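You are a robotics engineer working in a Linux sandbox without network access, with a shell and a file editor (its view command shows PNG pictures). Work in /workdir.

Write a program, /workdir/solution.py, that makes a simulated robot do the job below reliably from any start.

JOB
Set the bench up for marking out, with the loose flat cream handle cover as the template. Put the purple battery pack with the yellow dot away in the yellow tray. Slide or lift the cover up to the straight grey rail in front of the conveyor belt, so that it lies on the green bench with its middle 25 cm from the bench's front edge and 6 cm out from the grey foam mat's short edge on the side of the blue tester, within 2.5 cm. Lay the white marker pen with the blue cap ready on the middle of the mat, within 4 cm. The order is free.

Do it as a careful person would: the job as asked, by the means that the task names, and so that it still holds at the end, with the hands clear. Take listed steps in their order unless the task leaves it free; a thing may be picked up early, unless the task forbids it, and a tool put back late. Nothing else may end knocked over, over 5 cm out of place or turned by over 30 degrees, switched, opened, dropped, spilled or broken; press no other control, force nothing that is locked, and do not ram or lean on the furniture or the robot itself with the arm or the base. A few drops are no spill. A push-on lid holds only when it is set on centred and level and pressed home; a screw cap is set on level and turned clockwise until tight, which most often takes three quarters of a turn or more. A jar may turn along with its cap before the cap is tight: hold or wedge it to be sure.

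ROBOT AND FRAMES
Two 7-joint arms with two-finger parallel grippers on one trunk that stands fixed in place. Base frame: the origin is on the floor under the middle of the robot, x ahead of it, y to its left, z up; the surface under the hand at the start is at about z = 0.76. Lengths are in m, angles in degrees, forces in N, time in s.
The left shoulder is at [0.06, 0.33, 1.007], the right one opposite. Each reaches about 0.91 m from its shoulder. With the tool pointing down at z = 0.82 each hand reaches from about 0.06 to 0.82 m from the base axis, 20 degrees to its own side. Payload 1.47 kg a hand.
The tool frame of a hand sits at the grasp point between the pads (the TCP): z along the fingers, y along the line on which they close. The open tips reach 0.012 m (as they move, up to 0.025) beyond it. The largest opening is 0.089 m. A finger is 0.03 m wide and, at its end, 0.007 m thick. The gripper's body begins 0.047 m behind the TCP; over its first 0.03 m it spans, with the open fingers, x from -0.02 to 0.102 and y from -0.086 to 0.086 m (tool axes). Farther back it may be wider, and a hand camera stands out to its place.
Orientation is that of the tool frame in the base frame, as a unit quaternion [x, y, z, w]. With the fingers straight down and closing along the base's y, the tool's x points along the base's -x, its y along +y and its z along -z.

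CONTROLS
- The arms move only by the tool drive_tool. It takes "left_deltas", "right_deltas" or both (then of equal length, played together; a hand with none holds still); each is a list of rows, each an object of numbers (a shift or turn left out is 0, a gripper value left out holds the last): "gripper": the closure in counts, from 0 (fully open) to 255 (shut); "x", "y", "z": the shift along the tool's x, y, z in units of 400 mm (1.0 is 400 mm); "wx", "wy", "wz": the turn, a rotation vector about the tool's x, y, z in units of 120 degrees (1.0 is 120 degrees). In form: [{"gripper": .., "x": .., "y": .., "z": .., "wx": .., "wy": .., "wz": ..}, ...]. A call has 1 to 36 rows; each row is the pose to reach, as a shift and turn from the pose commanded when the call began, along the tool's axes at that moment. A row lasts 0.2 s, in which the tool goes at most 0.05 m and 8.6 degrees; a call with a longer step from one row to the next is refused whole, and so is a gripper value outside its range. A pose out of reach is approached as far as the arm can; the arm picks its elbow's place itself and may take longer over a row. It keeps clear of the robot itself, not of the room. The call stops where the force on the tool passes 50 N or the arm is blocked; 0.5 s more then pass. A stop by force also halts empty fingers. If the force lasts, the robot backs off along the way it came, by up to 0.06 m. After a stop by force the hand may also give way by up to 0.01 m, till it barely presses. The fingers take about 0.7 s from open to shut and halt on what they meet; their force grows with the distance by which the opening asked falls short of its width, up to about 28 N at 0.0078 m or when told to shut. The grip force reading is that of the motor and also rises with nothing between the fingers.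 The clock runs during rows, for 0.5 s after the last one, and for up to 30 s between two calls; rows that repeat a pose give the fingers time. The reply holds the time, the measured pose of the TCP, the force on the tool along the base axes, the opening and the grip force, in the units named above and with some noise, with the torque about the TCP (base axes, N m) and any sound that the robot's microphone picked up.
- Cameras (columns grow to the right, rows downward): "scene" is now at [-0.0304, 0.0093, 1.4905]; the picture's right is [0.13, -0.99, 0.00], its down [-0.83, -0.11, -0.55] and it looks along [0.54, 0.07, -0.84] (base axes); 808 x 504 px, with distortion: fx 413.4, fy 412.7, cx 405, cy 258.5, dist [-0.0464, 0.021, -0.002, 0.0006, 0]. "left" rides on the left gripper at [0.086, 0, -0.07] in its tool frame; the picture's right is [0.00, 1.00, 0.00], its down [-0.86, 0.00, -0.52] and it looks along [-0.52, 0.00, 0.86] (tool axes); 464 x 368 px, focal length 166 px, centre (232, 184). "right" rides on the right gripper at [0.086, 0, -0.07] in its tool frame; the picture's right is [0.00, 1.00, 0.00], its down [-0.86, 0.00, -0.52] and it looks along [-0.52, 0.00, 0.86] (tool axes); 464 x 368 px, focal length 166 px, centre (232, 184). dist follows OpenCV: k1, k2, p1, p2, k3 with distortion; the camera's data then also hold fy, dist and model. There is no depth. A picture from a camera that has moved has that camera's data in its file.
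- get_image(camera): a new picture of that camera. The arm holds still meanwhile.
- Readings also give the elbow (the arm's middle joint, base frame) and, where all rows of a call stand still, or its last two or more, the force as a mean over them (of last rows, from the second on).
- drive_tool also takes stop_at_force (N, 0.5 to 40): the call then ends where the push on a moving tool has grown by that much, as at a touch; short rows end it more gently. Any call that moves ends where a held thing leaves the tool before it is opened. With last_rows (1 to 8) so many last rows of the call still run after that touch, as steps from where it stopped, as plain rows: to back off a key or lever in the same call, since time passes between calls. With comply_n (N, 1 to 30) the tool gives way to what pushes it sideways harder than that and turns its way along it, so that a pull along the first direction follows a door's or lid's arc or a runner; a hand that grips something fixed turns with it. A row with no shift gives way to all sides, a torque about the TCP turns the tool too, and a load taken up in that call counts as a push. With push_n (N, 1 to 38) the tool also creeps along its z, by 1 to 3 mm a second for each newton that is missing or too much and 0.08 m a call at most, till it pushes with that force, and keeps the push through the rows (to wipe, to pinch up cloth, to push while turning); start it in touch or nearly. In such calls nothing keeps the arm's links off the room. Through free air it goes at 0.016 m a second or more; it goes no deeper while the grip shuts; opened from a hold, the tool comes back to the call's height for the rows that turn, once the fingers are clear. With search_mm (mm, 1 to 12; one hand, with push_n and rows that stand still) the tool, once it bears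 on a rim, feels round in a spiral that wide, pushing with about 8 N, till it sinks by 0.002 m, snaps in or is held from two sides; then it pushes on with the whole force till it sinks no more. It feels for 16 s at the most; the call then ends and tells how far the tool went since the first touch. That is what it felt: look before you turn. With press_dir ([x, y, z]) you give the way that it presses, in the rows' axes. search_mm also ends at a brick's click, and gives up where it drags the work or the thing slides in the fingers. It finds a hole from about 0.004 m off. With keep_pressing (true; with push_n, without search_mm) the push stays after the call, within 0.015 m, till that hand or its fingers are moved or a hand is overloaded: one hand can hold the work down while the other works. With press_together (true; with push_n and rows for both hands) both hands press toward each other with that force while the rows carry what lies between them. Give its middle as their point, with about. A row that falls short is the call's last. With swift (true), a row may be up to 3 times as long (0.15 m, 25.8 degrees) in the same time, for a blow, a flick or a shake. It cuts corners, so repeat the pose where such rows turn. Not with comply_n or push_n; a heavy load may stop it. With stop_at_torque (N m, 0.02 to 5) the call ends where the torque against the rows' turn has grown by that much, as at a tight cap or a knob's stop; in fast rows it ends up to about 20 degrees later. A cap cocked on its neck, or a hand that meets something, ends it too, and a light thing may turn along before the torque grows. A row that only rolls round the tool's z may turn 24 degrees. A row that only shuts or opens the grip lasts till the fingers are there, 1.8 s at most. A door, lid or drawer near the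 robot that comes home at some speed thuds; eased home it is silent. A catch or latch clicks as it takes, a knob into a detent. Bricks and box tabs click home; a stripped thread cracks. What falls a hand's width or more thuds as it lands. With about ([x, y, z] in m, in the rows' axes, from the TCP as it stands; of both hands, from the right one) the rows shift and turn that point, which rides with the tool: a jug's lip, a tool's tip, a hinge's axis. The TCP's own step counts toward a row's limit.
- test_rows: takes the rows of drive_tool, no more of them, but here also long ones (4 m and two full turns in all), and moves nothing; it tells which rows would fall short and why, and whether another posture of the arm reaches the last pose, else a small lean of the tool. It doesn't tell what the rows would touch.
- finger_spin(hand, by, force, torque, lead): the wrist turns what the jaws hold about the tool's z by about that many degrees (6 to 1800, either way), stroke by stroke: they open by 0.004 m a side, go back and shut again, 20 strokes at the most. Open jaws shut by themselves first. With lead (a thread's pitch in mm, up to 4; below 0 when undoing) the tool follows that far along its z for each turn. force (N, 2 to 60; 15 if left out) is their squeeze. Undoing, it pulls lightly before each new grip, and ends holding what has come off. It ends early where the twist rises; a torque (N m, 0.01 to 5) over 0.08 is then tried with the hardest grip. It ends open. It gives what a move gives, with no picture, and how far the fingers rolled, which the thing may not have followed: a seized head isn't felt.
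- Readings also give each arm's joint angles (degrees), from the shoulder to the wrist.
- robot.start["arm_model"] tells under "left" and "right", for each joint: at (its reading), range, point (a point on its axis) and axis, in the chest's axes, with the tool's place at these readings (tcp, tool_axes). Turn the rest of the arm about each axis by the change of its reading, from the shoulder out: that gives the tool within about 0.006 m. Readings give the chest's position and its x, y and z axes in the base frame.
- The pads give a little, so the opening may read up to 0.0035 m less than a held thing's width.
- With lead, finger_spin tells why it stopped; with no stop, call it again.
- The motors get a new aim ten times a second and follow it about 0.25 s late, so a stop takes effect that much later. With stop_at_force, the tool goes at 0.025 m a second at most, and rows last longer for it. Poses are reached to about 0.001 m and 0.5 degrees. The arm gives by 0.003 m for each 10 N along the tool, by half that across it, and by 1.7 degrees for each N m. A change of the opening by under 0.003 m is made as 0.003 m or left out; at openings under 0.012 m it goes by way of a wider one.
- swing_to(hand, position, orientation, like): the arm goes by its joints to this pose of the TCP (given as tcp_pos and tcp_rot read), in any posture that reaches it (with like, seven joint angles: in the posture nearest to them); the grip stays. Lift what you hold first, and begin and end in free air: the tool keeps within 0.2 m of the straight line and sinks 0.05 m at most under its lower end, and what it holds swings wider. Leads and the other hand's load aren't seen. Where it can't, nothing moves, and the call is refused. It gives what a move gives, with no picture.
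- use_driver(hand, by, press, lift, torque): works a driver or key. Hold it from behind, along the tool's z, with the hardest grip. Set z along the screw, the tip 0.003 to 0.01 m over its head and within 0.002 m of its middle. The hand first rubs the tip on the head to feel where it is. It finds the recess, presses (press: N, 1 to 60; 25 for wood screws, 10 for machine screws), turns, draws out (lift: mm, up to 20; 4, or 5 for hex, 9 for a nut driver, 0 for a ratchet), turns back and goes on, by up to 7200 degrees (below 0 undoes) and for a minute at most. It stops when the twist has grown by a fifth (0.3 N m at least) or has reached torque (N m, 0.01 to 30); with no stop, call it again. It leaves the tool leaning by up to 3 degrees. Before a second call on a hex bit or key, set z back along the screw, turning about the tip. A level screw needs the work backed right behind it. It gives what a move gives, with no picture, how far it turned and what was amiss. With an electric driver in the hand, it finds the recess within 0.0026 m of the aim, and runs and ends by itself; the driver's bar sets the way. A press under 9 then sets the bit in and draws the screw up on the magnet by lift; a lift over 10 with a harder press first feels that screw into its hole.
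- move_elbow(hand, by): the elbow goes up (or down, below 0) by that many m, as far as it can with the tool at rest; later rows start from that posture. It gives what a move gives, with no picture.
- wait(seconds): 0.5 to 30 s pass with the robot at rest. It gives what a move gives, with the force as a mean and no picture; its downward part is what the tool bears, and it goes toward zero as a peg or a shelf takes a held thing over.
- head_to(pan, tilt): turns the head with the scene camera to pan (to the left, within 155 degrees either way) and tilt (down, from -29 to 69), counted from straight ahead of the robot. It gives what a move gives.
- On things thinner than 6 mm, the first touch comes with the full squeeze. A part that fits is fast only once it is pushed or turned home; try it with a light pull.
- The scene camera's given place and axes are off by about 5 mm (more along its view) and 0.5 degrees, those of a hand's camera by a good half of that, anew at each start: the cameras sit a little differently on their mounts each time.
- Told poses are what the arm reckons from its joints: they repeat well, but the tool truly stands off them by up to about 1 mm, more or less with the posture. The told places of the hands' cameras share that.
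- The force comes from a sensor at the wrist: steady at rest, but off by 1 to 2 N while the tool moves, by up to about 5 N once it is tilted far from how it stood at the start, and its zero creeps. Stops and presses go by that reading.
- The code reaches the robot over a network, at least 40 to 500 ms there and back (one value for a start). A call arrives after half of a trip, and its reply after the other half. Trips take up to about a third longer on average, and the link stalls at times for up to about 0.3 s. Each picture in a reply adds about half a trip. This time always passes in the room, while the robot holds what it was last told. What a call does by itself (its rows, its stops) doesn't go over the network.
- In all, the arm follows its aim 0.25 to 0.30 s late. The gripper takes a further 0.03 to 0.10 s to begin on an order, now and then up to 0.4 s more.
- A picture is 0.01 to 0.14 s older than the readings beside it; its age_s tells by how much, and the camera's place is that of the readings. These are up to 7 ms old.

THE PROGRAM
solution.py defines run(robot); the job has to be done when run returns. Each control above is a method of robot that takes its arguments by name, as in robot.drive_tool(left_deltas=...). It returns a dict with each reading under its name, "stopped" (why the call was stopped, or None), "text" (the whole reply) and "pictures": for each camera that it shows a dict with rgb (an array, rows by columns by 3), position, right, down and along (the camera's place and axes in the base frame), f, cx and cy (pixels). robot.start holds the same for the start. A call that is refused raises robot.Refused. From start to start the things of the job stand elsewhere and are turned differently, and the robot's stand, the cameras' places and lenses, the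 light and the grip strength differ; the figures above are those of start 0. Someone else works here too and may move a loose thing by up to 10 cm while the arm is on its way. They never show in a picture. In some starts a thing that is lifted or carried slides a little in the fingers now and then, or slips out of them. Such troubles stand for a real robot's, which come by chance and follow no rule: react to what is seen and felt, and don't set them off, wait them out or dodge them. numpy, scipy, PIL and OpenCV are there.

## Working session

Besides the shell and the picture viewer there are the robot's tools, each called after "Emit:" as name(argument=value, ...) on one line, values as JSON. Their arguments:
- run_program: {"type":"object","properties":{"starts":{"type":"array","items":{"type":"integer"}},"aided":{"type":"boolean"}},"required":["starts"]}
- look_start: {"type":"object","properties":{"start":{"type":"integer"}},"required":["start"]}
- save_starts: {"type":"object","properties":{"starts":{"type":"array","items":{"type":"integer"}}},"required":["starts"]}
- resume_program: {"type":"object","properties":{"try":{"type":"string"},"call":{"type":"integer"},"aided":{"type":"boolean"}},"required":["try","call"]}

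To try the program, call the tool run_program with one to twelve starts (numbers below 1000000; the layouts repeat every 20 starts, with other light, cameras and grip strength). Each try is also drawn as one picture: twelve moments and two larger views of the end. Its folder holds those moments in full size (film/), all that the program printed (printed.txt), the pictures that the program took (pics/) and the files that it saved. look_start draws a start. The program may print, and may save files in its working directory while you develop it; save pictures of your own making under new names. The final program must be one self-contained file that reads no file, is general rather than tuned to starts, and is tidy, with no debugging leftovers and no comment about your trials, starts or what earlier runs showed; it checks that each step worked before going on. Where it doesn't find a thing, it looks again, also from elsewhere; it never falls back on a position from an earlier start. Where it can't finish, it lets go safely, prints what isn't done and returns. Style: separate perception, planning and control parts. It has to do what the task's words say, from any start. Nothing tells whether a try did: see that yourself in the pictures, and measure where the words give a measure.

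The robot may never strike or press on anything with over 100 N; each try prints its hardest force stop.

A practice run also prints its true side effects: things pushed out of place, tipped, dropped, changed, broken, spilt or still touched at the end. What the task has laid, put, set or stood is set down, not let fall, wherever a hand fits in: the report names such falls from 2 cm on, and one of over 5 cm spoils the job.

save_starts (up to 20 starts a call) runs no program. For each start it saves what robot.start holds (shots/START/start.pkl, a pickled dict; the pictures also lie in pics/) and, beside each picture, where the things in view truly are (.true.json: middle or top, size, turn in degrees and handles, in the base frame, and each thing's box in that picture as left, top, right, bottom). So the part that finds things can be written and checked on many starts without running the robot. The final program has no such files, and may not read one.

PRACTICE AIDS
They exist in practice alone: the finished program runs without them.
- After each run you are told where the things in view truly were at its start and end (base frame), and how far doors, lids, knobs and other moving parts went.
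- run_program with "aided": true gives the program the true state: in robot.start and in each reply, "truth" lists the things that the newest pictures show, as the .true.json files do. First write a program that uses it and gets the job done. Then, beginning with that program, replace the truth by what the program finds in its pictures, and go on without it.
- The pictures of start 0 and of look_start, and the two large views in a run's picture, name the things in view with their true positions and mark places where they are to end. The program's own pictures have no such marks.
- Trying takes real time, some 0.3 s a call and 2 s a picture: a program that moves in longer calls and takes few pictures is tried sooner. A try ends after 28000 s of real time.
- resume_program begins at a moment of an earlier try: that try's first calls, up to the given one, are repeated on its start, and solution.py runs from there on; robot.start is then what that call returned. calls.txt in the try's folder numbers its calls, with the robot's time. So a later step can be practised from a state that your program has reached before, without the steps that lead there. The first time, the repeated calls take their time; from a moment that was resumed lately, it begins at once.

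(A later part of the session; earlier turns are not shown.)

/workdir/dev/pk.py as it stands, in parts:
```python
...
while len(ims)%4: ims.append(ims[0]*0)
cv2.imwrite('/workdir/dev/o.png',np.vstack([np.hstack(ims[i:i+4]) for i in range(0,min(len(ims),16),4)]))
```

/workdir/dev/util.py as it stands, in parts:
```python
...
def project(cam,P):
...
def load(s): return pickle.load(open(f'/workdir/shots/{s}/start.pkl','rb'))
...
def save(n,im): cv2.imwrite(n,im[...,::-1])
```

Emit:
run_program(starts=[1,2,7,10,14,16], aided=true)

```text
start 1: the program ran to its end; ended at 131 s after 79 calls; force stops 0; side effects: none; picture: runs/005_start1/film.png
truly, at the start (base frame, m): yellow dotted pack middle [0.368, 0.218, 0.774], turned 162.0 degrees; returns tray top [0.481, -0.209, 0.762], turned -144.0 degrees; handle cover middle [0.434, 0.317, 0.771], turned -90.0 degrees; rail right of the mat top [0.595, 0.015, 0.76], turned -90.0 degrees; marker pen middle [0.516, 0.161, 0.774], turned 53.0 degrees; foam mat top [0.47, 0.24, 0.765], turned -90.0 degrees; right flap of the carton of battery packs middle [0.472, 0.514, 0.922], turned to 170.1 degrees (shut 0.0, open 170.0); battery plug middle [0.534, 0.592, 0.903], turned 56.0 degrees; battery pack middle [0.492, 0.488, 0.793], turned 170.0 degrees; backing paper middle [0.473, -0.008, 0.761], its own corners [[0.457, -0.019, 0.76], [0.473, -0.027, 0.76], [0.487, 0.002, 0.768], [0.472, 0.011, 0.763]], 100% lying open; backing paper middle [0.504, -0.022, 0.761], its own corners [[0.49, -0.018, 0.76], [0.499, -0.036, 0.76], [0.516, -0.027, 0.767], [0.509, -0.008, 0.76]], 100% lying open; battery pack middle [0.456, 0.604, 0.885], turned -78.0 degrees; backing paper middle [0.504, 0.012, 0.761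], its own corners [[0.506, 0.027, 0.76], [0.488, 0.014, 0.76], [0.502, -0.002, 0.767], [0.519, 0.01, 0.76]], 100% lying open; battery pack middle [0.52, 0.608, 0.874], turned -67.0 degrees; battery pack middle [0.445, 0.479, 0.769], turned -117.0 degrees; battery pack middle [0.558, 0.516, 0.787], turned -108.0 degrees
truly, at the end (base frame, m): yellow dotted pack middle [0.513, -0.171, 0.773], turned 126.0 degrees; returns tray top [0.481, -0.209, 0.762], turned -144.0 degrees; handle cover middle [0.6, -0.014, 0.766], turned 180.0 degrees; rail right of the mat top [0.595, 0.015, 0.76], turned -90.0 degrees; marker pen middle [0.477, 0.244, 0.774], turned 53.0 degrees; foam mat top [0.47, 0.24, 0.765], turned -90.0 degrees; right flap of the carton of battery packs middle [0.472, 0.514, 0.922], turned to 170.1 degrees (shut 0.0, open 170.0); battery pack middle [0.456, 0.604, 0.885], turned -78.0 degrees; near flap of the carton of battery packs middle [0.283, 0.682, 0.963], turned to 92.0 degrees (shut 0.0, open 120.0); battery pack middle [0.49, 0.641, 0.886], turned 123.0 degrees; battery pack middle [0.52, 0.608, 0.874], turned -67.0 degrees; battery pack middle [0.546, 0.64, 0.894], turned -2.0 degrees; battery pack middle [0.408, 0.644, 0.855], turned 60.0 degrees; gauge vane middle [0.475, -0.7, 0.894], turned to 0.0 degrees (shut 0.0, open 360.0); battery pack middle [0.385, 0.634, 0.837], turned 38.0 degrees; battery pack middle [0.458, 0.668, 0.854], turned 74.0 degrees
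truly, parts that move: right flap of the carton of battery packs turns from 0 (shut) to 170 (open) degrees: 170.1 at the start, 170.1 to 170.1 on the way, 170.1 at the end; gauge vane turns from 0 (shut) to 360 (open) degrees: 0 at the start, 0 to 0 on the way, 0 at the end; near flap of the carton of battery packs turns from 0 (shut) to 120 (open) degrees: 92 at the start, 92 to 92 on the way, 92 at the end; tester power switch turns from 0 (shut) to 24 (open) degrees: -0 at the start, -0 to -0 on the way, -0 at the end; test button slides from 0 (shut) to 4 (open) mm: -0 at the start, -0 to -0 on the way, -0 at the end; charger power switch turns from 0 (shut) to 24 (open) degrees: -0 at the start, -0 to -0 on the way, -0 at the end; fan button slides from 0 (shut) to 1 (open) mm: -0 at the start, -0 to -0 on the way, -0 at the end

start 2: the program ran to its end; ended at 156 s after 96 calls; force stops 0; side effects: none; picture: runs/005_start2/film.png
truly, at the start (base frame, m): yellow dotted pack middle [0.46, 0.078, 0.774], turned 171.0 degrees; returns tray top [0.547, -0.209, 0.762], turned -151.0 degrees; handle cover middle [0.433, 0.16, 0.771], turned -90.0 degrees; rail right of the mat top [0.645, 0.015, 0.76], turned -90.0 degrees; marker pen middle [0.436, 0.315, 0.774], turned -133.0 degrees; foam mat top [0.52, 0.24, 0.765], turned -90.0 degrees; returns tray middle [0.547, -0.209, 0.775], turned -151.0 degrees; red dotted pack middle [0.517, -0.252, 0.773], turned -68.0 degrees; backing paper middle [0.523, -0.008, 0.761], its own corners [[0.507, -0.019, 0.76], [0.523, -0.027, 0.76], [0.537, 0.002, 0.768], [0.522, 0.011, 0.763]], 100% lying open; tester power switch middle [0.573, -0.293, 0.807], turned to -0.0 degrees (shut 0.0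, open 24.0); backing paper middle [0.554, -0.023, 0.761], its own corners [[0.54, -0.018, 0.76], [0.549, -0.037, 0.76], [0.566, -0.027, 0.767], [0.559, -0.009, 0.76]], 100% lying open; backing paper middle [0.554, 0.012, 0.761], its own corners [[0.556, 0.027, 0.76], [0.538, 0.014, 0.76], [0.552, -0.002, 0.767], [0.569, 0.009, 0.76]], 100% lying open; right flap of the carton of battery packs middle [0.522, 0.514, 0.922], turned to 170.1 degrees (shut 0.0, open 170.0); test button middle [0.576, -0.375, 0.809], slid to -0.0 (shut 0.0, open 0.004); battery pack middle [0.495, 0.479, 0.769], turned -117.0 degrees; battery pack middle [0.542, 0.488, 0.793], turned 170.0 degrees
truly, at the end (base frame, m): yellow dotted pack middle [0.584, -0.177, 0.773], turned 119.0 degrees; returns tray top [0.547, -0.209, 0.762], turned -151.0 degrees; handle cover middle [0.651, -0.013, 0.766], turned 0.0 degrees; rail right of the mat top [0.645, 0.015, 0.76], turned -90.0 degrees; marker pen middle [0.524, 0.246, 0.774], turned -133.0 degrees; foam mat top [0.52, 0.24, 0.765], turned -90.0 degrees; right flap of the carton of battery packs middle [0.522, 0.514, 0.922], turned to 170.1 degrees (shut 0.0, open 170.0); near flap of the carton of battery packs middle [0.333, 0.681, 0.963], turned to 92.0 degrees (shut 0.0, open 120.0); battery pack middle [0.506, 0.604, 0.885], turned -78.0 degrees; battery pack middle [0.54, 0.641, 0.886], turned 123.0 degrees; battery pack middle [0.458, 0.643, 0.855], turned 60.0 degrees; battery pack middle [0.57, 0.608, 0.874], turned -67.0 degrees; battery pack middle [0.371, 0.652, 0.851], turned 87.0 degrees; battery pack middle [0.436, 0.634, 0.837], turned 38.0 degrees; battery pack middle [0.596, 0.639, 0.894], turned -2.0 degrees; battery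 pack middle [0.401, 0.702, 0.874], turned 31.0 degrees
truly, parts that move: tester power switch turns from 0 (shut) to 24 (open) degrees: -0 at the start, -0 to -0 on the way, -0 at the end; right flap of the carton of battery packs turns from 0 (shut) to 170 (open) degrees: 170.1 at the start, 170.1 to 170.1 on the way, 170.1 at the end; test button slides from 0 (shut) to 4 (open) mm: -0 at the start, -0 to -0 on the way, -0 at the end; near flap of the carton of battery packs turns from 0 (shut) to 120 (open) degrees: 92 at the start, 92 to 92 on the way, 92 at the end; gauge vane turns from 0 (shut) to 360 (open) degrees: 0 at the start, 0 to 0 on the way, 0 at the end

start 7: the program ran to its end; ended at 103 s after 79 calls; force stops 0; side effects: none; picture: runs/005_start7/film.png
truly, at the start (base frame, m): yellow dotted pack middle [0.385, 0.2, 0.774], turned -31.0 degrees; returns tray top [0.456, -0.28, 0.762], turned -129.0 degrees; handle cover middle [0.554, 0.072, 0.771], turned -90.0 degrees; rail right of the mat top [0.595, -0.035, 0.76], turned -90.0 degrees; marker pen middle [0.587, 0.191, 0.774], turned 106.0 degrees; foam mat top [0.47, 0.19, 0.765], turned -90.0 degrees; backing paper middle [0.504, -0.073, 0.761], its own corners [[0.49, -0.068, 0.76], [0.499, -0.087, 0.76], [0.516, -0.077, 0.767], [0.509, -0.059, 0.76]], 100% lying open; right flap of the carton of battery packs middle [0.472, 0.464, 0.922], turned to 170.1 degrees (shut 0.0, open 170.0); backing paper middle [0.504, -0.038, 0.761], its own corners [[0.506, -0.023, 0.76], [0.488, -0.036, 0.76], [0.502, -0.052, 0.767], [0.519, -0.041, 0.76]], 100% lying open; backing paper middle [0.473, -0.058, 0.761], its own corners [[0.457, -0.069, 0.76], [0.473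, -0.077, 0.76], [0.487, -0.048, 0.768], [0.472, -0.039, 0.763]], 100% lying open; tester power switch middle [0.523, -0.343, 0.807], turned to -0.0 degrees (shut 0.0, open 24.0); returns tray middle [0.456, -0.28, 0.775], turned -129.0 degrees; battery pack middle [0.492, 0.438, 0.793], turned 170.0 degrees; red dotted pack middle [0.444, -0.331, 0.773], turned -46.0 degrees; battery pack middle [0.445, 0.429, 0.769], turned -117.0 degrees; battery pack middle [0.448, 0.476, 0.788], turned -90.0 degrees
truly, at the end (base frame, m): yellow dotted pack middle [0.478, -0.236, 0.773], turned 141.0 degrees; returns tray top [0.456, -0.28, 0.762], turned -129.0 degrees; handle cover middle [0.6, -0.062, 0.766], turned 0.0 degrees; rail right of the mat top [0.595, -0.035, 0.76], turned -90.0 degrees; marker pen middle [0.477, 0.195, 0.774], turned 106.0 degrees; foam mat top [0.47, 0.19, 0.765], turned -90.0 degrees; right flap of the carton of battery packs middle [0.472, 0.464, 0.922], turned to 170.1 degrees (shut 0.0, open 170.0); battery pack middle [0.456, 0.554, 0.885], turned -78.0 degrees; near flap of the carton of battery packs middle [0.283, 0.631, 0.963], turned to 92.0 degrees (shut 0.0, open 120.0); battery pack middle [0.49, 0.591, 0.886], turned 123.0 degrees; battery pack middle [0.52, 0.558, 0.874], turned -67.0 degrees; battery pack middle [0.546, 0.589, 0.894], turned -2.0 degrees; battery pack middle [0.408, 0.593, 0.855], turned 60.0 degrees; battery pack middle [0.458, 0.618, 0.854], turned 74.0 degrees; battery pack middle [0.424, 0.652, 0.867], turned -178.0 degrees; battery pack middle [0.386, 0.584, 0.837], turned 38.0 degrees
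truly, parts that move: right flap of the carton of battery packs turns from 0 (shut) to 170 (open) degrees: 170.1 at the start, 170.1 to 170.1 on the way, 170.1 at the end; tester power switch turns from 0 (shut) to 24 (open) degrees: -0 at the start, -0 to -0 on the way, -0 at the end; test button slides from 0 (shut) to 4 (open) mm: -0 at the start, -0 to -0 on the way, -0 at the end; near flap of the carton of battery packs turns from 0 (shut) to 120 (open) degrees: 92 at the start, 92 to 92 on the way, 92 at the end; charger power switch turns from 0 (shut) to 24 (open) degrees: -0 at the start, -0 to -0 on the way, -0 at the end; gauge vane turns from 0 (shut) to 360 (open) degrees: 0 at the start, 0 to 0 on the way, 0 at the end; fan button slides from 0 (shut) to 1 (open) mm: -0 at the start, -0 to -0 on the way, -0 at the end

start 10: the program ran to its end; ended at 115 s after 96 calls; force stops 0; side effects: none; picture: runs/005_start10/film.png
truly, at the start (base frame, m): yellow dotted pack middle [0.462, 0.076, 0.774], turned -63.0 degrees; returns tray top [0.566, -0.2, 0.762], turned 18.0 degrees; handle cover middle [0.57, 0.175, 0.771], turned -90.0 degrees; rail right of the mat top [0.645, 0.015, 0.76], turned -90.0 degrees; marker pen middle [0.574, 0.35, 0.774], turned -92.0 degrees; foam mat top [0.52, 0.24, 0.765], turned -90.0 degrees; right flap of the carton of battery packs middle [0.522, 0.514, 0.922], turned to 170.1 degrees (shut 0.0, open 170.0); red dotted pack middle [0.603, -0.164, 0.773], turned 101.0 degrees; backing paper middle [0.554, -0.023, 0.761], its own corners [[0.54, -0.018, 0.76], [0.549, -0.037, 0.76], [0.566, -0.027, 0.767], [0.559, -0.009, 0.76]], 100% lying open; returns tray middle [0.566, -0.2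, 0.775], turned 18.0 degrees; backing paper middle [0.523, -0.008, 0.761], its own corners [[0.507, -0.019, 0.76], [0.523, -0.027, 0.76], [0.537, 0.002, 0.768], [0.522, 0.011, 0.763]], 100% lying open; backing paper middle [0.554, 0.012, 0.761], its own corners [[0.556, 0.027, 0.76], [0.538, 0.014, 0.76], [0.552, -0.002, 0.767], [0.569, 0.009, 0.76]], 100% lying open; plug of the red dotted pack middle [0.513, -0.195, 0.766], turned 119.0 degrees; tester power switch middle [0.573, -0.293, 0.807], turned to -0.0 degrees (shut 0.0, open 24.0); battery pack middle [0.495, 0.479, 0.769], turned -117.0 degrees; battery pack middle [0.542, 0.488, 0.793], turned 170.0 degrees
truly, at the end (base frame, m): yellow dotted pack middle [0.524, -0.226, 0.773], turned -72.0 degrees; returns tray top [0.566, -0.2, 0.762], turned 18.0 degrees; handle cover middle [0.651, -0.013, 0.766], turned 180.0 degrees; rail right of the mat top [0.645, 0.015, 0.76], turned -90.0 degrees; marker pen middle [0.524, 0.245, 0.774], turned -92.0 degrees; foam mat top [0.52, 0.24, 0.765], turned -90.0 degrees; right flap of the carton of battery packs middle [0.522, 0.514, 0.922], turned to 170.1 degrees (shut 0.0, open 170.0); near flap of the carton of battery packs middle [0.333, 0.681, 0.963], turned to 92.0 degrees (shut 0.0, open 120.0); battery pack middle [0.506, 0.604, 0.885], turned -78.0 degrees; battery pack middle [0.54, 0.641, 0.886], turned 123.0 degrees; battery pack middle [0.458, 0.643, 0.855], turned 60.0 degrees; battery pack middle [0.57, 0.608, 0.874], turned -67.0 degrees; battery pack middle [0.371, 0.652, 0.851], turned 87.0 degrees; battery pack middle [0.436, 0.634, 0.837], turned 38.0 degrees; battery pack middle [0.596, 0.639, 0.894], turned -2.0 degrees; battery pack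 middle [0.401, 0.702, 0.874], turned 31.0 degrees
truly, parts that move: right flap of the carton of battery packs turns from 0 (shut) to 170 (open) degrees: 170.1 at the start, 170.1 to 170.1 on the way, 170.1 at the end; tester power switch turns from 0 (shut) to 24 (open) degrees: -0 at the start, -0 to -0 on the way, -0 at the end; test button slides from 0 (shut) to 4 (open) mm: -0 at the start, -0 to -0 on the way, -0 at the end; near flap of the carton of battery packs turns from 0 (shut) to 120 (open) degrees: 92 at the start, 92 to 92 on the way, 92 at the end; charger power switch turns from 0 (shut) to 24 (open) degrees: -0 at the start, -0 to -0 on the way, -0 at the end; gauge vane turns from 0 (shut) to 360 (open) degrees: 0 at the start, 0 to 0 on the way, 0 at the end; fan button slides from 0 (shut) to 1 (open) mm: -0 at the start, -0 to -0 on the way, -0 at the end

start 14: the program ran to its end; ended at 115 s after 96 calls; force stops 0; side effects: none; picture: runs/005_start14/film.png
truly, at the start (base frame, m): yellow dotted pack middle [0.472, 0.066, 0.774], turned -170.0 degrees; returns tray top [0.44, -0.216, 0.762], turned -90.0 degrees; handle cover middle [0.426, 0.212, 0.771], turned -90.0 degrees; rail right of the mat top [0.595, -0.035, 0.76], turned -90.0 degrees; marker pen middle [0.358, 0.108, 0.774], turned -83.0 degrees; foam mat top [0.47, 0.19, 0.765], turned -90.0 degrees; right flap of the carton of battery packs middle [0.472, 0.464, 0.922], turned to 170.1 degrees (shut 0.0, open 170.0); returns tray middle [0.44, -0.216, 0.775], turned -90.0 degrees; red dotted pack middle [0.463, -0.263, 0.773], turned -7.0 degrees; backing paper middle [0.473, -0.058, 0.761], its own corners [[0.457, -0.069, 0.76],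 [0.473, -0.077, 0.76], [0.487, -0.048, 0.768], [0.472, -0.039, 0.763]], 100% lying open; backing paper middle [0.504, -0.073, 0.761], its own corners [[0.49, -0.068, 0.76], [0.499, -0.087, 0.76], [0.516, -0.077, 0.767], [0.509, -0.059, 0.76]], 100% lying open; backing paper middle [0.504, -0.038, 0.761], its own corners [[0.507, -0.023, 0.76], [0.488, -0.035, 0.76], [0.5, -0.051, 0.767], [0.519, -0.042, 0.761]], 100% lying open; tester power switch middle [0.523, -0.343, 0.807], turned to -0.0 degrees (shut 0.0, open 24.0); battery pack middle [0.492, 0.438, 0.793], turned 170.0 degrees; battery pack middle [0.445, 0.429, 0.769], turned -117.0 degrees; battery pack middle [0.456, 0.554, 0.885], turned -78.0 degrees
truly, at the end (base frame, m): yellow dotted pack middle [0.43, -0.167, 0.773], turned 180.0 degrees; returns tray top [0.44, -0.216, 0.762], turned -90.0 degrees; handle cover middle [0.6, -0.062, 0.766], turned 0.0 degrees; rail right of the mat top [0.595, -0.035, 0.76], turned -90.0 degrees; marker pen middle [0.473, 0.195, 0.774], turned -83.0 degrees; foam mat top [0.47, 0.19, 0.765], turned -90.0 degrees; right flap of the carton of battery packs middle [0.472, 0.464, 0.922], turned to 170.1 degrees (shut 0.0, open 170.0); battery pack middle [0.456, 0.554, 0.885], turned -78.0 degrees; near flap of the carton of battery packs middle [0.283, 0.631, 0.963], turned to 92.0 degrees (shut 0.0, open 120.0); battery pack middle [0.49, 0.591, 0.886], turned 123.0 degrees; battery pack middle [0.52, 0.558, 0.874], turned -67.0 degrees; battery pack middle [0.546, 0.589, 0.894], turned -2.0 degrees; battery pack middle [0.408, 0.593, 0.855], turned 60.0 degrees; battery pack middle [0.458, 0.618, 0.854], turned 74.0 degrees; battery pack middle [0.424, 0.652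, 0.867], turned -178.0 degrees; battery pack middle [0.386, 0.584, 0.837], turned 38.0 degrees
truly, parts that move: right flap of the carton of battery packs turns from 0 (shut) to 170 (open) degrees: 170.1 at the start, 170.1 to 170.1 on the way, 170.1 at the end; tester power switch turns from 0 (shut) to 24 (open) degrees: -0 at the start, -0 to -0 on the way, -0 at the end; test button slides from 0 (shut) to 4 (open) mm: -0 at the start, -0 to -0 on the way, -0 at the end; near flap of the carton of battery packs turns from 0 (shut) to 120 (open) degrees: 92 at the start, 92 to 92 on the way, 92 at the end; gauge vane turns from 0 (shut) to 360 (open) degrees: 0 at the start, 0 to 0 on the way, 0 at the end; fan button slides from 0 (shut) to 1 (open) mm: -0 at the start, -0 to -0 on the way, -0 at the end

start 16: the program ran to its end; ended at 125 s after 96 calls; force stops 0; side effects: none; picture: runs/005_start16/film.png
truly, at the start (base frame, m): yellow dotted pack middle [0.361, 0.138, 0.774], turned 35.0 degrees; returns tray top [0.468, -0.258, 0.762], turned -111.0 degrees; handle cover middle [0.508, 0.08, 0.771], turned -90.0 degrees; rail right of the mat top [0.595, -0.035, 0.76], turned -90.0 degrees; marker pen middle [0.444, 0.307, 0.774], turned -64.0 degrees; foam mat top [0.47, 0.19, 0.765], turned -90.0 degrees; right flap of the carton of battery packs middle [0.472, 0.464, 0.922], turned to 170.1 degrees (shut 0.0, open 170.0); tester power switch middle [0.523, -0.343, 0.807], turned to -0.0 degrees (shut 0.0, open 24.0); plug of the red dotted pack middle [0.506, -0.22, 0.766], turned -10.0 degrees; returns tray middle [0.468, -0.258, 0.775], turned -111.0 degrees; red dotted pack middle [0.473, -0.31, 0.773],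 turned -28.0 degrees; backing paper middle [0.504, -0.073, 0.761], its own corners [[0.49, -0.068, 0.76], [0.499, -0.087, 0.76], [0.516, -0.077, 0.767], [0.509, -0.059, 0.76]], 100% lying open; test button middle [0.526, -0.425, 0.809], slid to -0.0 (shut 0.0, open 0.004); backing paper middle [0.504, -0.038, 0.761], its own corners [[0.506, -0.023, 0.76], [0.488, -0.036, 0.76], [0.502, -0.052, 0.767], [0.519, -0.041, 0.76]], 100% lying open; backing paper middle [0.473, -0.058, 0.761], its own corners [[0.457, -0.069, 0.76], [0.473, -0.077, 0.76], [0.487, -0.048, 0.768], [0.472, -0.039, 0.763]], 100% lying open; battery pack middle [0.492, 0.438, 0.793], turned 170.0 degrees
truly, at the end (base frame, m): yellow dotted pack middle [0.475, -0.208, 0.773], turned 159.0 degrees; returns tray top [0.468, -0.258, 0.762], turned -111.0 degrees; handle cover middle [0.601, -0.062, 0.766], turned 0.0 degrees; rail right of the mat top [0.595, -0.035, 0.76], turned -90.0 degrees; marker pen middle [0.474, 0.195, 0.774], turned -64.0 degrees; foam mat top [0.47, 0.19, 0.765], turned -90.0 degrees; right flap of the carton of battery packs middle [0.472, 0.464, 0.922], turned to 170.1 degrees (shut 0.0, open 170.0); battery pack middle [0.456, 0.554, 0.885], turned -78.0 degrees; near flap of the carton of battery packs middle [0.283, 0.631, 0.963], turned to 92.0 degrees (shut 0.0, open 120.0); battery pack middle [0.49, 0.591, 0.886], turned 123.0 degrees; battery pack middle [0.52, 0.558, 0.874], turned -67.0 degrees; battery pack middle [0.546, 0.589, 0.894], turned -2.0 degrees; battery pack middle [0.408, 0.593, 0.855], turned 60.0 degrees; battery pack middle [0.458, 0.618, 0.854], turned 74.0 degrees; battery pack middle [0.424, 0.652, 0.867], turned -178.0 degrees; battery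 pack middle [0.386, 0.584, 0.837], turned 38.0 degrees
truly, parts that move: right flap of the carton of battery packs turns from 0 (shut) to 170 (open) degrees: 170.1 at the start, 170.1 to 170.1 on the way, 170.1 at the end; tester power switch turns from 0 (shut) to 24 (open) degrees: -0 at the start, -0 to -0 on the way, -0 at the end; test button slides from 0 (shut) to 4 (open) mm: -0 at the start, -0 to -0 on the way, -0 at the end; near flap of the carton of battery packs turns from 0 (shut) to 120 (open) degrees: 92 at the start, 92 to 92 on the way, 92 at the end; charger power switch turns from 0 (shut) to 24 (open) degrees: -0 at the start, -0 to -0 on the way, -0 at the end; gauge vane turns from 0 (shut) to 360 (open) degrees: 0 at the start, 0 to 0 on the way, 0 at the end; fan button slides from 0 (shut) to 1 (open) mm: -0 at the start, -0 to -0 on the way, -0 at the end
```

```bash
cd /workdir/runs; for s in 1 2 7 10 14 16; do echo "== $s"; grep -E "MOVED|PLAN" 005_start$s/printed.txt | cut -c1-110; grep -B6 -A0 SLIPPED 005_start$s/printed.txt | cut -c1-210 | grep -v '^$'; done; grep -A6 SLIPPED 005_start2/printed.txt | cut -c1-300
python3 - <<'E'
import pickle,glob
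for f in sorted(glob.glob('005*/p*_lost.pkl')):
    if 'scene' in f: continue
    d=pickle.load(open(f,'rb')); print(f,d['state'][d['cam']+'_tcp_pos'],[(n[:6],d['T'][n]['centre'],d['T'][n]['yaw'],d['T'][n]['tilt']) for n in ['yellow dotted pack','handle cover','marker pen']])
E
```

```text
== 1
PLAN yellow dotted pack right [0.368 0.218] 252.0 (np.float64(16.77366118772349), 180, -144.0)
PLAN handle cover left [0.434 0.317] 0.0 (np.float64(57.65255650055798), 0, -90)
PLAN marker pen left [0.516 0.161] 53.0 (np.float64(73.33541274281171), 0, 53.0)
== 2
PLAN yellow dotted pack right [0.46  0.078] 261.0 (np.float64(35.43273359014211), 180, -151.0)
PLAN handle cover right [0.433 0.16 ] 0.0 (np.float64(61.67608506811135), 0, 90)
PLAN handle cover right [0.494 0.097] 8.0 (np.float64(61.67608506811135), 0, 90)
PLAN marker pen left [0.436 0.315] -133.0 (np.float64(130.71547554199213), 0, -133.0)
right go [0.433 0.16  0.782] 0 -> [0.4327, 0.1601, 0.786] stopped in row 12 (right hand): the force on the tool changed by as much as was asked; the w 0.0619 0.0 F [-0.2, 0.0, 0.6] [40.2, 41.4, 15.7, 90.2, -13.
surface 0.7654710144927537
right go [0.433 0.16  0.79 ] 0 -> [0.4326, 0.1599, 0.7903]  w 0.0619 0.0 F [-0.5, 0.0, 0.1] [39.9, 41.1, 16.0, 89.9, -13.2, 51.1, 60.5] el 1.1949 t 65.0 []
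right grip 255 -> [0.4326, 0.16, 0.7902]  w 0.0 20.3 F [-0.4, 0.1, 0.1] [39.9, 41.2, 16.0, 89.8, -13.2, 51.1, 60.5] el 1.1941 t 66.5 []
right go [0.433 0.16  0.826] 0 -> [0.433, 0.1597, 0.8259]  w 0.0 20.0 F [-0.3, -0.3, 0.0] [39.7, 37.6, 16.5, 89.4, -12.4, 54.6, 60.2] el 1.208 t 68.9 []
{'name': 'handle cover', 'centre': [0.494, 0.097, 0.771], 'size': [0.044, 0.117, 0.011], 'yaw': -82.0, 'tilt': 0, 'foot_top_z': [0.765, 0.776]}
SLIPPED time_s: 68.9
== 7
PLAN yellow dotted pack right [0.385 0.2  ] 59.0 (np.float64(141.71332363424517), 0, -129.0)
PLAN handle cover right [0.554 0.072] 0.0 (np.float64(63.60496547380231), 0, 90)
PLAN marker pen left [0.587 0.191] 106.0 (np.float64(59.22433269573878), 180, 106.0)
== 10
PLAN yellow dotted pack right [0.462 0.076] 27.0 (np.float64(18.28364015575781), 0, 18.0)
PLAN handle cover left [0.57  0.175] 0.0 (np.float64(59.90080228417001), 0, -90)
PLAN handle cover left [0.541 0.247] -10.0 (np.float64(59.90080228417001), 0, -90)
PLAN marker pen left [0.574 0.35 ] -92.0 (np.float64(94.22828365594161), 0, -92.0)
left go [0.57  0.175 0.782] 0 -> [0.5706, 0.1745, 0.7875] stopped in row 12 (left hand): the force on the tool changed by as much as was asked; the  w 0.0621 0.1 F [-0.6, -0.3, 0.2] [11.1, 26.5, 6.2, 113.5, -4.
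surface 0.7669710144927536
left go [0.57  0.175 0.792] 0 -> [0.5693, 0.1757, 0.7917]  w 0.0621 0.1 F [-0.4, -0.3, -0.2] [10.8, 25.8, 6.4, 113.9, -4.5, 40.4, 19.7] el 1.2478 t 54.7 []
left grip 255 -> [0.5697, 0.1757, 0.7917]  w 0.0 22.4 F [-0.3, -0.2, -0.2] [10.7, 26.0, 6.4, 113.4, -4.3, 41.0, 19.5] el 1.2471 t 56.1 []
left go [0.57  0.175 0.826] 0 -> [0.5699, 0.175, 0.8265]  w 0.0 22.6 F [-0.2, -0.3, -0.1] [10.3, 22.0, 7.0, 113.0, -3.2, 44.7, 18.8] el 1.2591 t 57.6 []
{'name': 'handle cover', 'centre': [0.541, 0.247, 0.771], 'size': [0.044, 0.117, 0.011], 'yaw': -100.0, 'tilt': 0, 'foot_top_z': [0.765, 0.776]}
SLIPPED time_s: 57.6
== 14
PLAN yellow dotted pack right [0.472 0.066] -80.0 (np.float64(66.29735404903374), 180, -90.0)
PLAN handle cover right [0.426 0.212] 0.0 (np.float64(63.60496547380231), 0, 90)
PLAN handle cover right [0.446 0.161] -10.0 (np.float64(63.60496547380231), 0, 90)
PLAN marker pen left [0.358 0.108] -83.0 (np.float64(64.98023071822286), 0, -83.0)
right go [0.426 0.212 0.782] 0 -> [0.4264, 0.213, 0.7971] stopped in row 8 (right hand): the force on the tool changed by as much as was asked; the  w 0.0621 0.1 F [0.0, -0.2, 1.2] [38.9, 50.3, 25.4, 75.4, -22.
surface 0.7765710144927537
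right go [0.426 0.212 0.802] 0 -> [0.4255, 0.2115, 0.8013]  w 0.0621 0.1 F [0.2, -0.1, 0.2] [38.6, 49.8, 25.7, 75.5, -22.3, 60.0, 68.0] el 1.1599 t 50.1 []
right grip 255 -> [0.4255, 0.2114, 0.8011]  w 0.0 22.6 F [-0.1, -0.3, -0.1] [38.6, 49.8, 25.7, 75.5, -22.3, 60.0, 68.0] el 1.1601 t 51.3 []
right go [0.426 0.212 0.826] 0 -> [0.4261, 0.2122, 0.8267]  w 0.0 22.4 F [0.1, -0.2, -0.1] [38.3, 47.4, 26.2, 75.5, -21.7, 61.5, 67.2] el 1.1709 t 52.6 []
{'name': 'handle cover', 'centre': [0.446, 0.161, 0.771], 'size': [0.044, 0.117, 0.011], 'yaw': -100.0, 'tilt': 0, 'foot_top_z': [0.765, 0.776]}
SLIPPED time_s: 52.6
== 16
PLAN yellow dotted pack right [0.361 0.138] 125.0 (np.float64(112.25240016593966), 180, -111.0)
PLAN handle cover right [0.508 0.08 ] 0.0 (np.float64(63.60496547380231), 0, 90)
PLAN handle cover right [0.531 0.162] -8.0 (np.float64(63.60496547380231), 0, 90)
PLAN marker pen left [0.444 0.307] -64.0 (np.float64(60.57231657608364), 0, -64.0)
right go [0.508 0.08  0.782] 0 -> [0.508, 0.0802, 0.7858] stopped in row 12 (right hand): the force on the tool changed by as much as was asked; the w 0.062 0.5 F [0.0, -0.2, 0.6] [25.4, 40.9, 21.0, 92.4, -17.5
surface 0.7652710144927537
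right go [0.508 0.08  0.79 ] 0 -> [0.5078, 0.079, 0.7898]  w 0.062 0.1 F [0.1, 0.2, -0.6] [25.7, 40.2, 20.8, 92.7, -17.9, 50.3, 53.5] el 1.1987 t 53.6 []
right grip 255 -> [0.5077, 0.0796, 0.7904]  w 0.0 21.0 F [-0.2, 0.2, -0.2] [25.7, 40.2, 20.8, 92.7, -17.9, 50.3, 53.5] el 1.1987 t 54.9 []
right go [0.508 0.08  0.826] 0 -> [0.508, 0.08, 0.8258]  w 0.0 20.9 F [0.0, 0.3, -0.3] [24.7, 37.1, 22.0, 91.5, -15.8, 54.4, 52.0] el 1.2111 t 56.5 []
{'name': 'handle cover', 'centre': [0.531, 0.162, 0.771], 'size': [0.044, 0.117, 0.011], 'yaw': -98.0, 'tilt': 0, 'foot_top_z': [0.765, 0.776]}
SLIPPED time_s: 56.5
SLIPPED time_s: 68.9
left_tcp_pos: [0.4201, 0.4997, 1.12]
left_tcp_rot: [1.0, -0.001, -0.001, -0.001]
left_contact_force: [0.1, 0.1, 0.1]
left_wrist_torque: [-0.01, 0.01, 0.0]
left_width: 0.0889
left_gripper_force: 0.0
005_start10/p14_left_lost.pkl [0.5697, 0.1745, 0.9599] [('yellow', [0.524, -0.226, 0.773], -72.0, 0), ('handle', [0.541, 0.247, 0.771], -100.0, 0), ('marker', [0.574, 0.35, 0.774], -92.0, 0)]
005_start14/p14_right_lost.pkl [0.4257, 0.19, 0.9594] [('yellow', [0.43, -0.167, 0.773], 180.0, 0), ('handle', [0.446, 0.161, 0.771], -100.0, 0), ('marker', [0.358, 0.108, 0.774], -83.0, 0)]
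005_start16/p14_right_lost.pkl [0.5075, 0.0807, 0.9607] [('yellow', [0.475, -0.208, 0.773], 159.0, 0), ('handle', [0.531, 0.162, 0.771], -98.0, 0), ('marker', [0.444, 0.307, 0.774], -64.0, 0)]
005_start2/p14_right_lost.pkl [0.4333, 0.1602, 0.9601] [('yellow', [0.584, -0.177, 0.773], 119.0, 0), ('handle', [0.494, 0.097, 0.771], -82.0, 0), ('marker', [0.436, 0.315, 0.774], -133.0, 0)]
```

```bash
cd /workdir; cat >> dev/util.py <<'E'
import glob
NAMES={'pack':'yellow dotted pack','cover':'handle cover','pen':'marker pen'}
def dataset(pattern='/workdir/runs/00[45]*/p*.pkl',shots=True):
    out=[]
    if shots:
        for s in sorted(int(p.split('/')[-1]) for p in glob.glob('/workdir/shots/*')):
            d=load(s); T={}
            for c in ['scene','left','right']:
                for t in json.load(open(f'/workdir/shots/{s}/pics/000_{c}.true.json'))['things']: T[t['name']+('' if 'centre' in t else ' top')]=t
            for c in ['scene','left','right']:
                out.append(dict(id=f's{s}{c}',cam=c,pic=d['pictures'][c],state=d,T=T,tag='start',run=f's{s}'))
    for f in sorted(glob.glob(pattern)):
        d=pickle.load(open(f,'rb'))
        out.append(dict(id=f[14:-4].replace('_start','_'),cam=d['cam'],pic=d['reply']['pictures'][d['cam']],state=d['state'],T=d['T'],tag=d['tag'],run=f.split('/')[3],now=[t['name'] for t in d['reply'].get('truth',[])]))
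    return out
def tpose(d,k):
    if k=='tray': t=d['T']['returns tray top']; return np.array(t['top'][:2]),t['yaw'],0.76
    t=d['T'][NAMES[k]]
    return np.array(t['centre'][:2]),t['yaw']+(0 if k=='pen' else 90),t['foot_top_z'][0]
def patch(cam,p,hd,z,L,W,res=0.001):
    a=np.radians(hd); u=np.arange(-L/2,L/2,res); v=np.arange(W/2,-W/2,-res); U,V=np.meshgrid(u,v)
    P=np.dstack([p[0]+U*np.cos(a)-V*np.sin(a),p[1]+U*np.sin(a)+V*np.cos(a),np.full_like(U,z)])
    x,y=project(cam,P)
    return cv2.remap(cam['rgb'],x.astype('f4'),y.astype('f4'),cv2.INTER_LINEAR)
def tile(ims,n):
    ims=list(ims)
    while len(ims)%n: ims.append(ims[0]*0)
    return np.vstack([np.hstack(ims[i:i+n]) for i in range(0,len(ims),n)])
E
python3 - <<'E'
import sys; sys.path.insert(0,'/workdir/dev')
from util import *
D=dataset()
rows=[]
for k,dz in [('cover',0.007),('pen',0.01),('pack',0.012)]:
    ims=[]
    for d in D:
        if d['tag'] in('gripped','lifted','over','carry','lost','after','end','gate'): continue
        if d['tag']=='start' and int(d['run'][1:])%2: continue
        p,hd,z=tpose(d,k)
        if d['tag'] in('hover','placed') and np.linalg.norm(np.array(d['state'][d['cam']+'_tcp_pos'][:2])-p)>0.1: continue
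        im=patch(d['pic'],p,hd,z+dz,0.17,0.07)[:70,:170].copy()
        if (im.sum(2)==0).mean()>0.3: continue
        im[35,:4]=im[35,-4:]=im[:4,85]=im[-4:,85]=(255,0,0)
        ims.append(im)
    rows.append(tile(ims[:60],10))
save('dev/o.png',np.vstack(rows))
E
```

```text
(no output)
```

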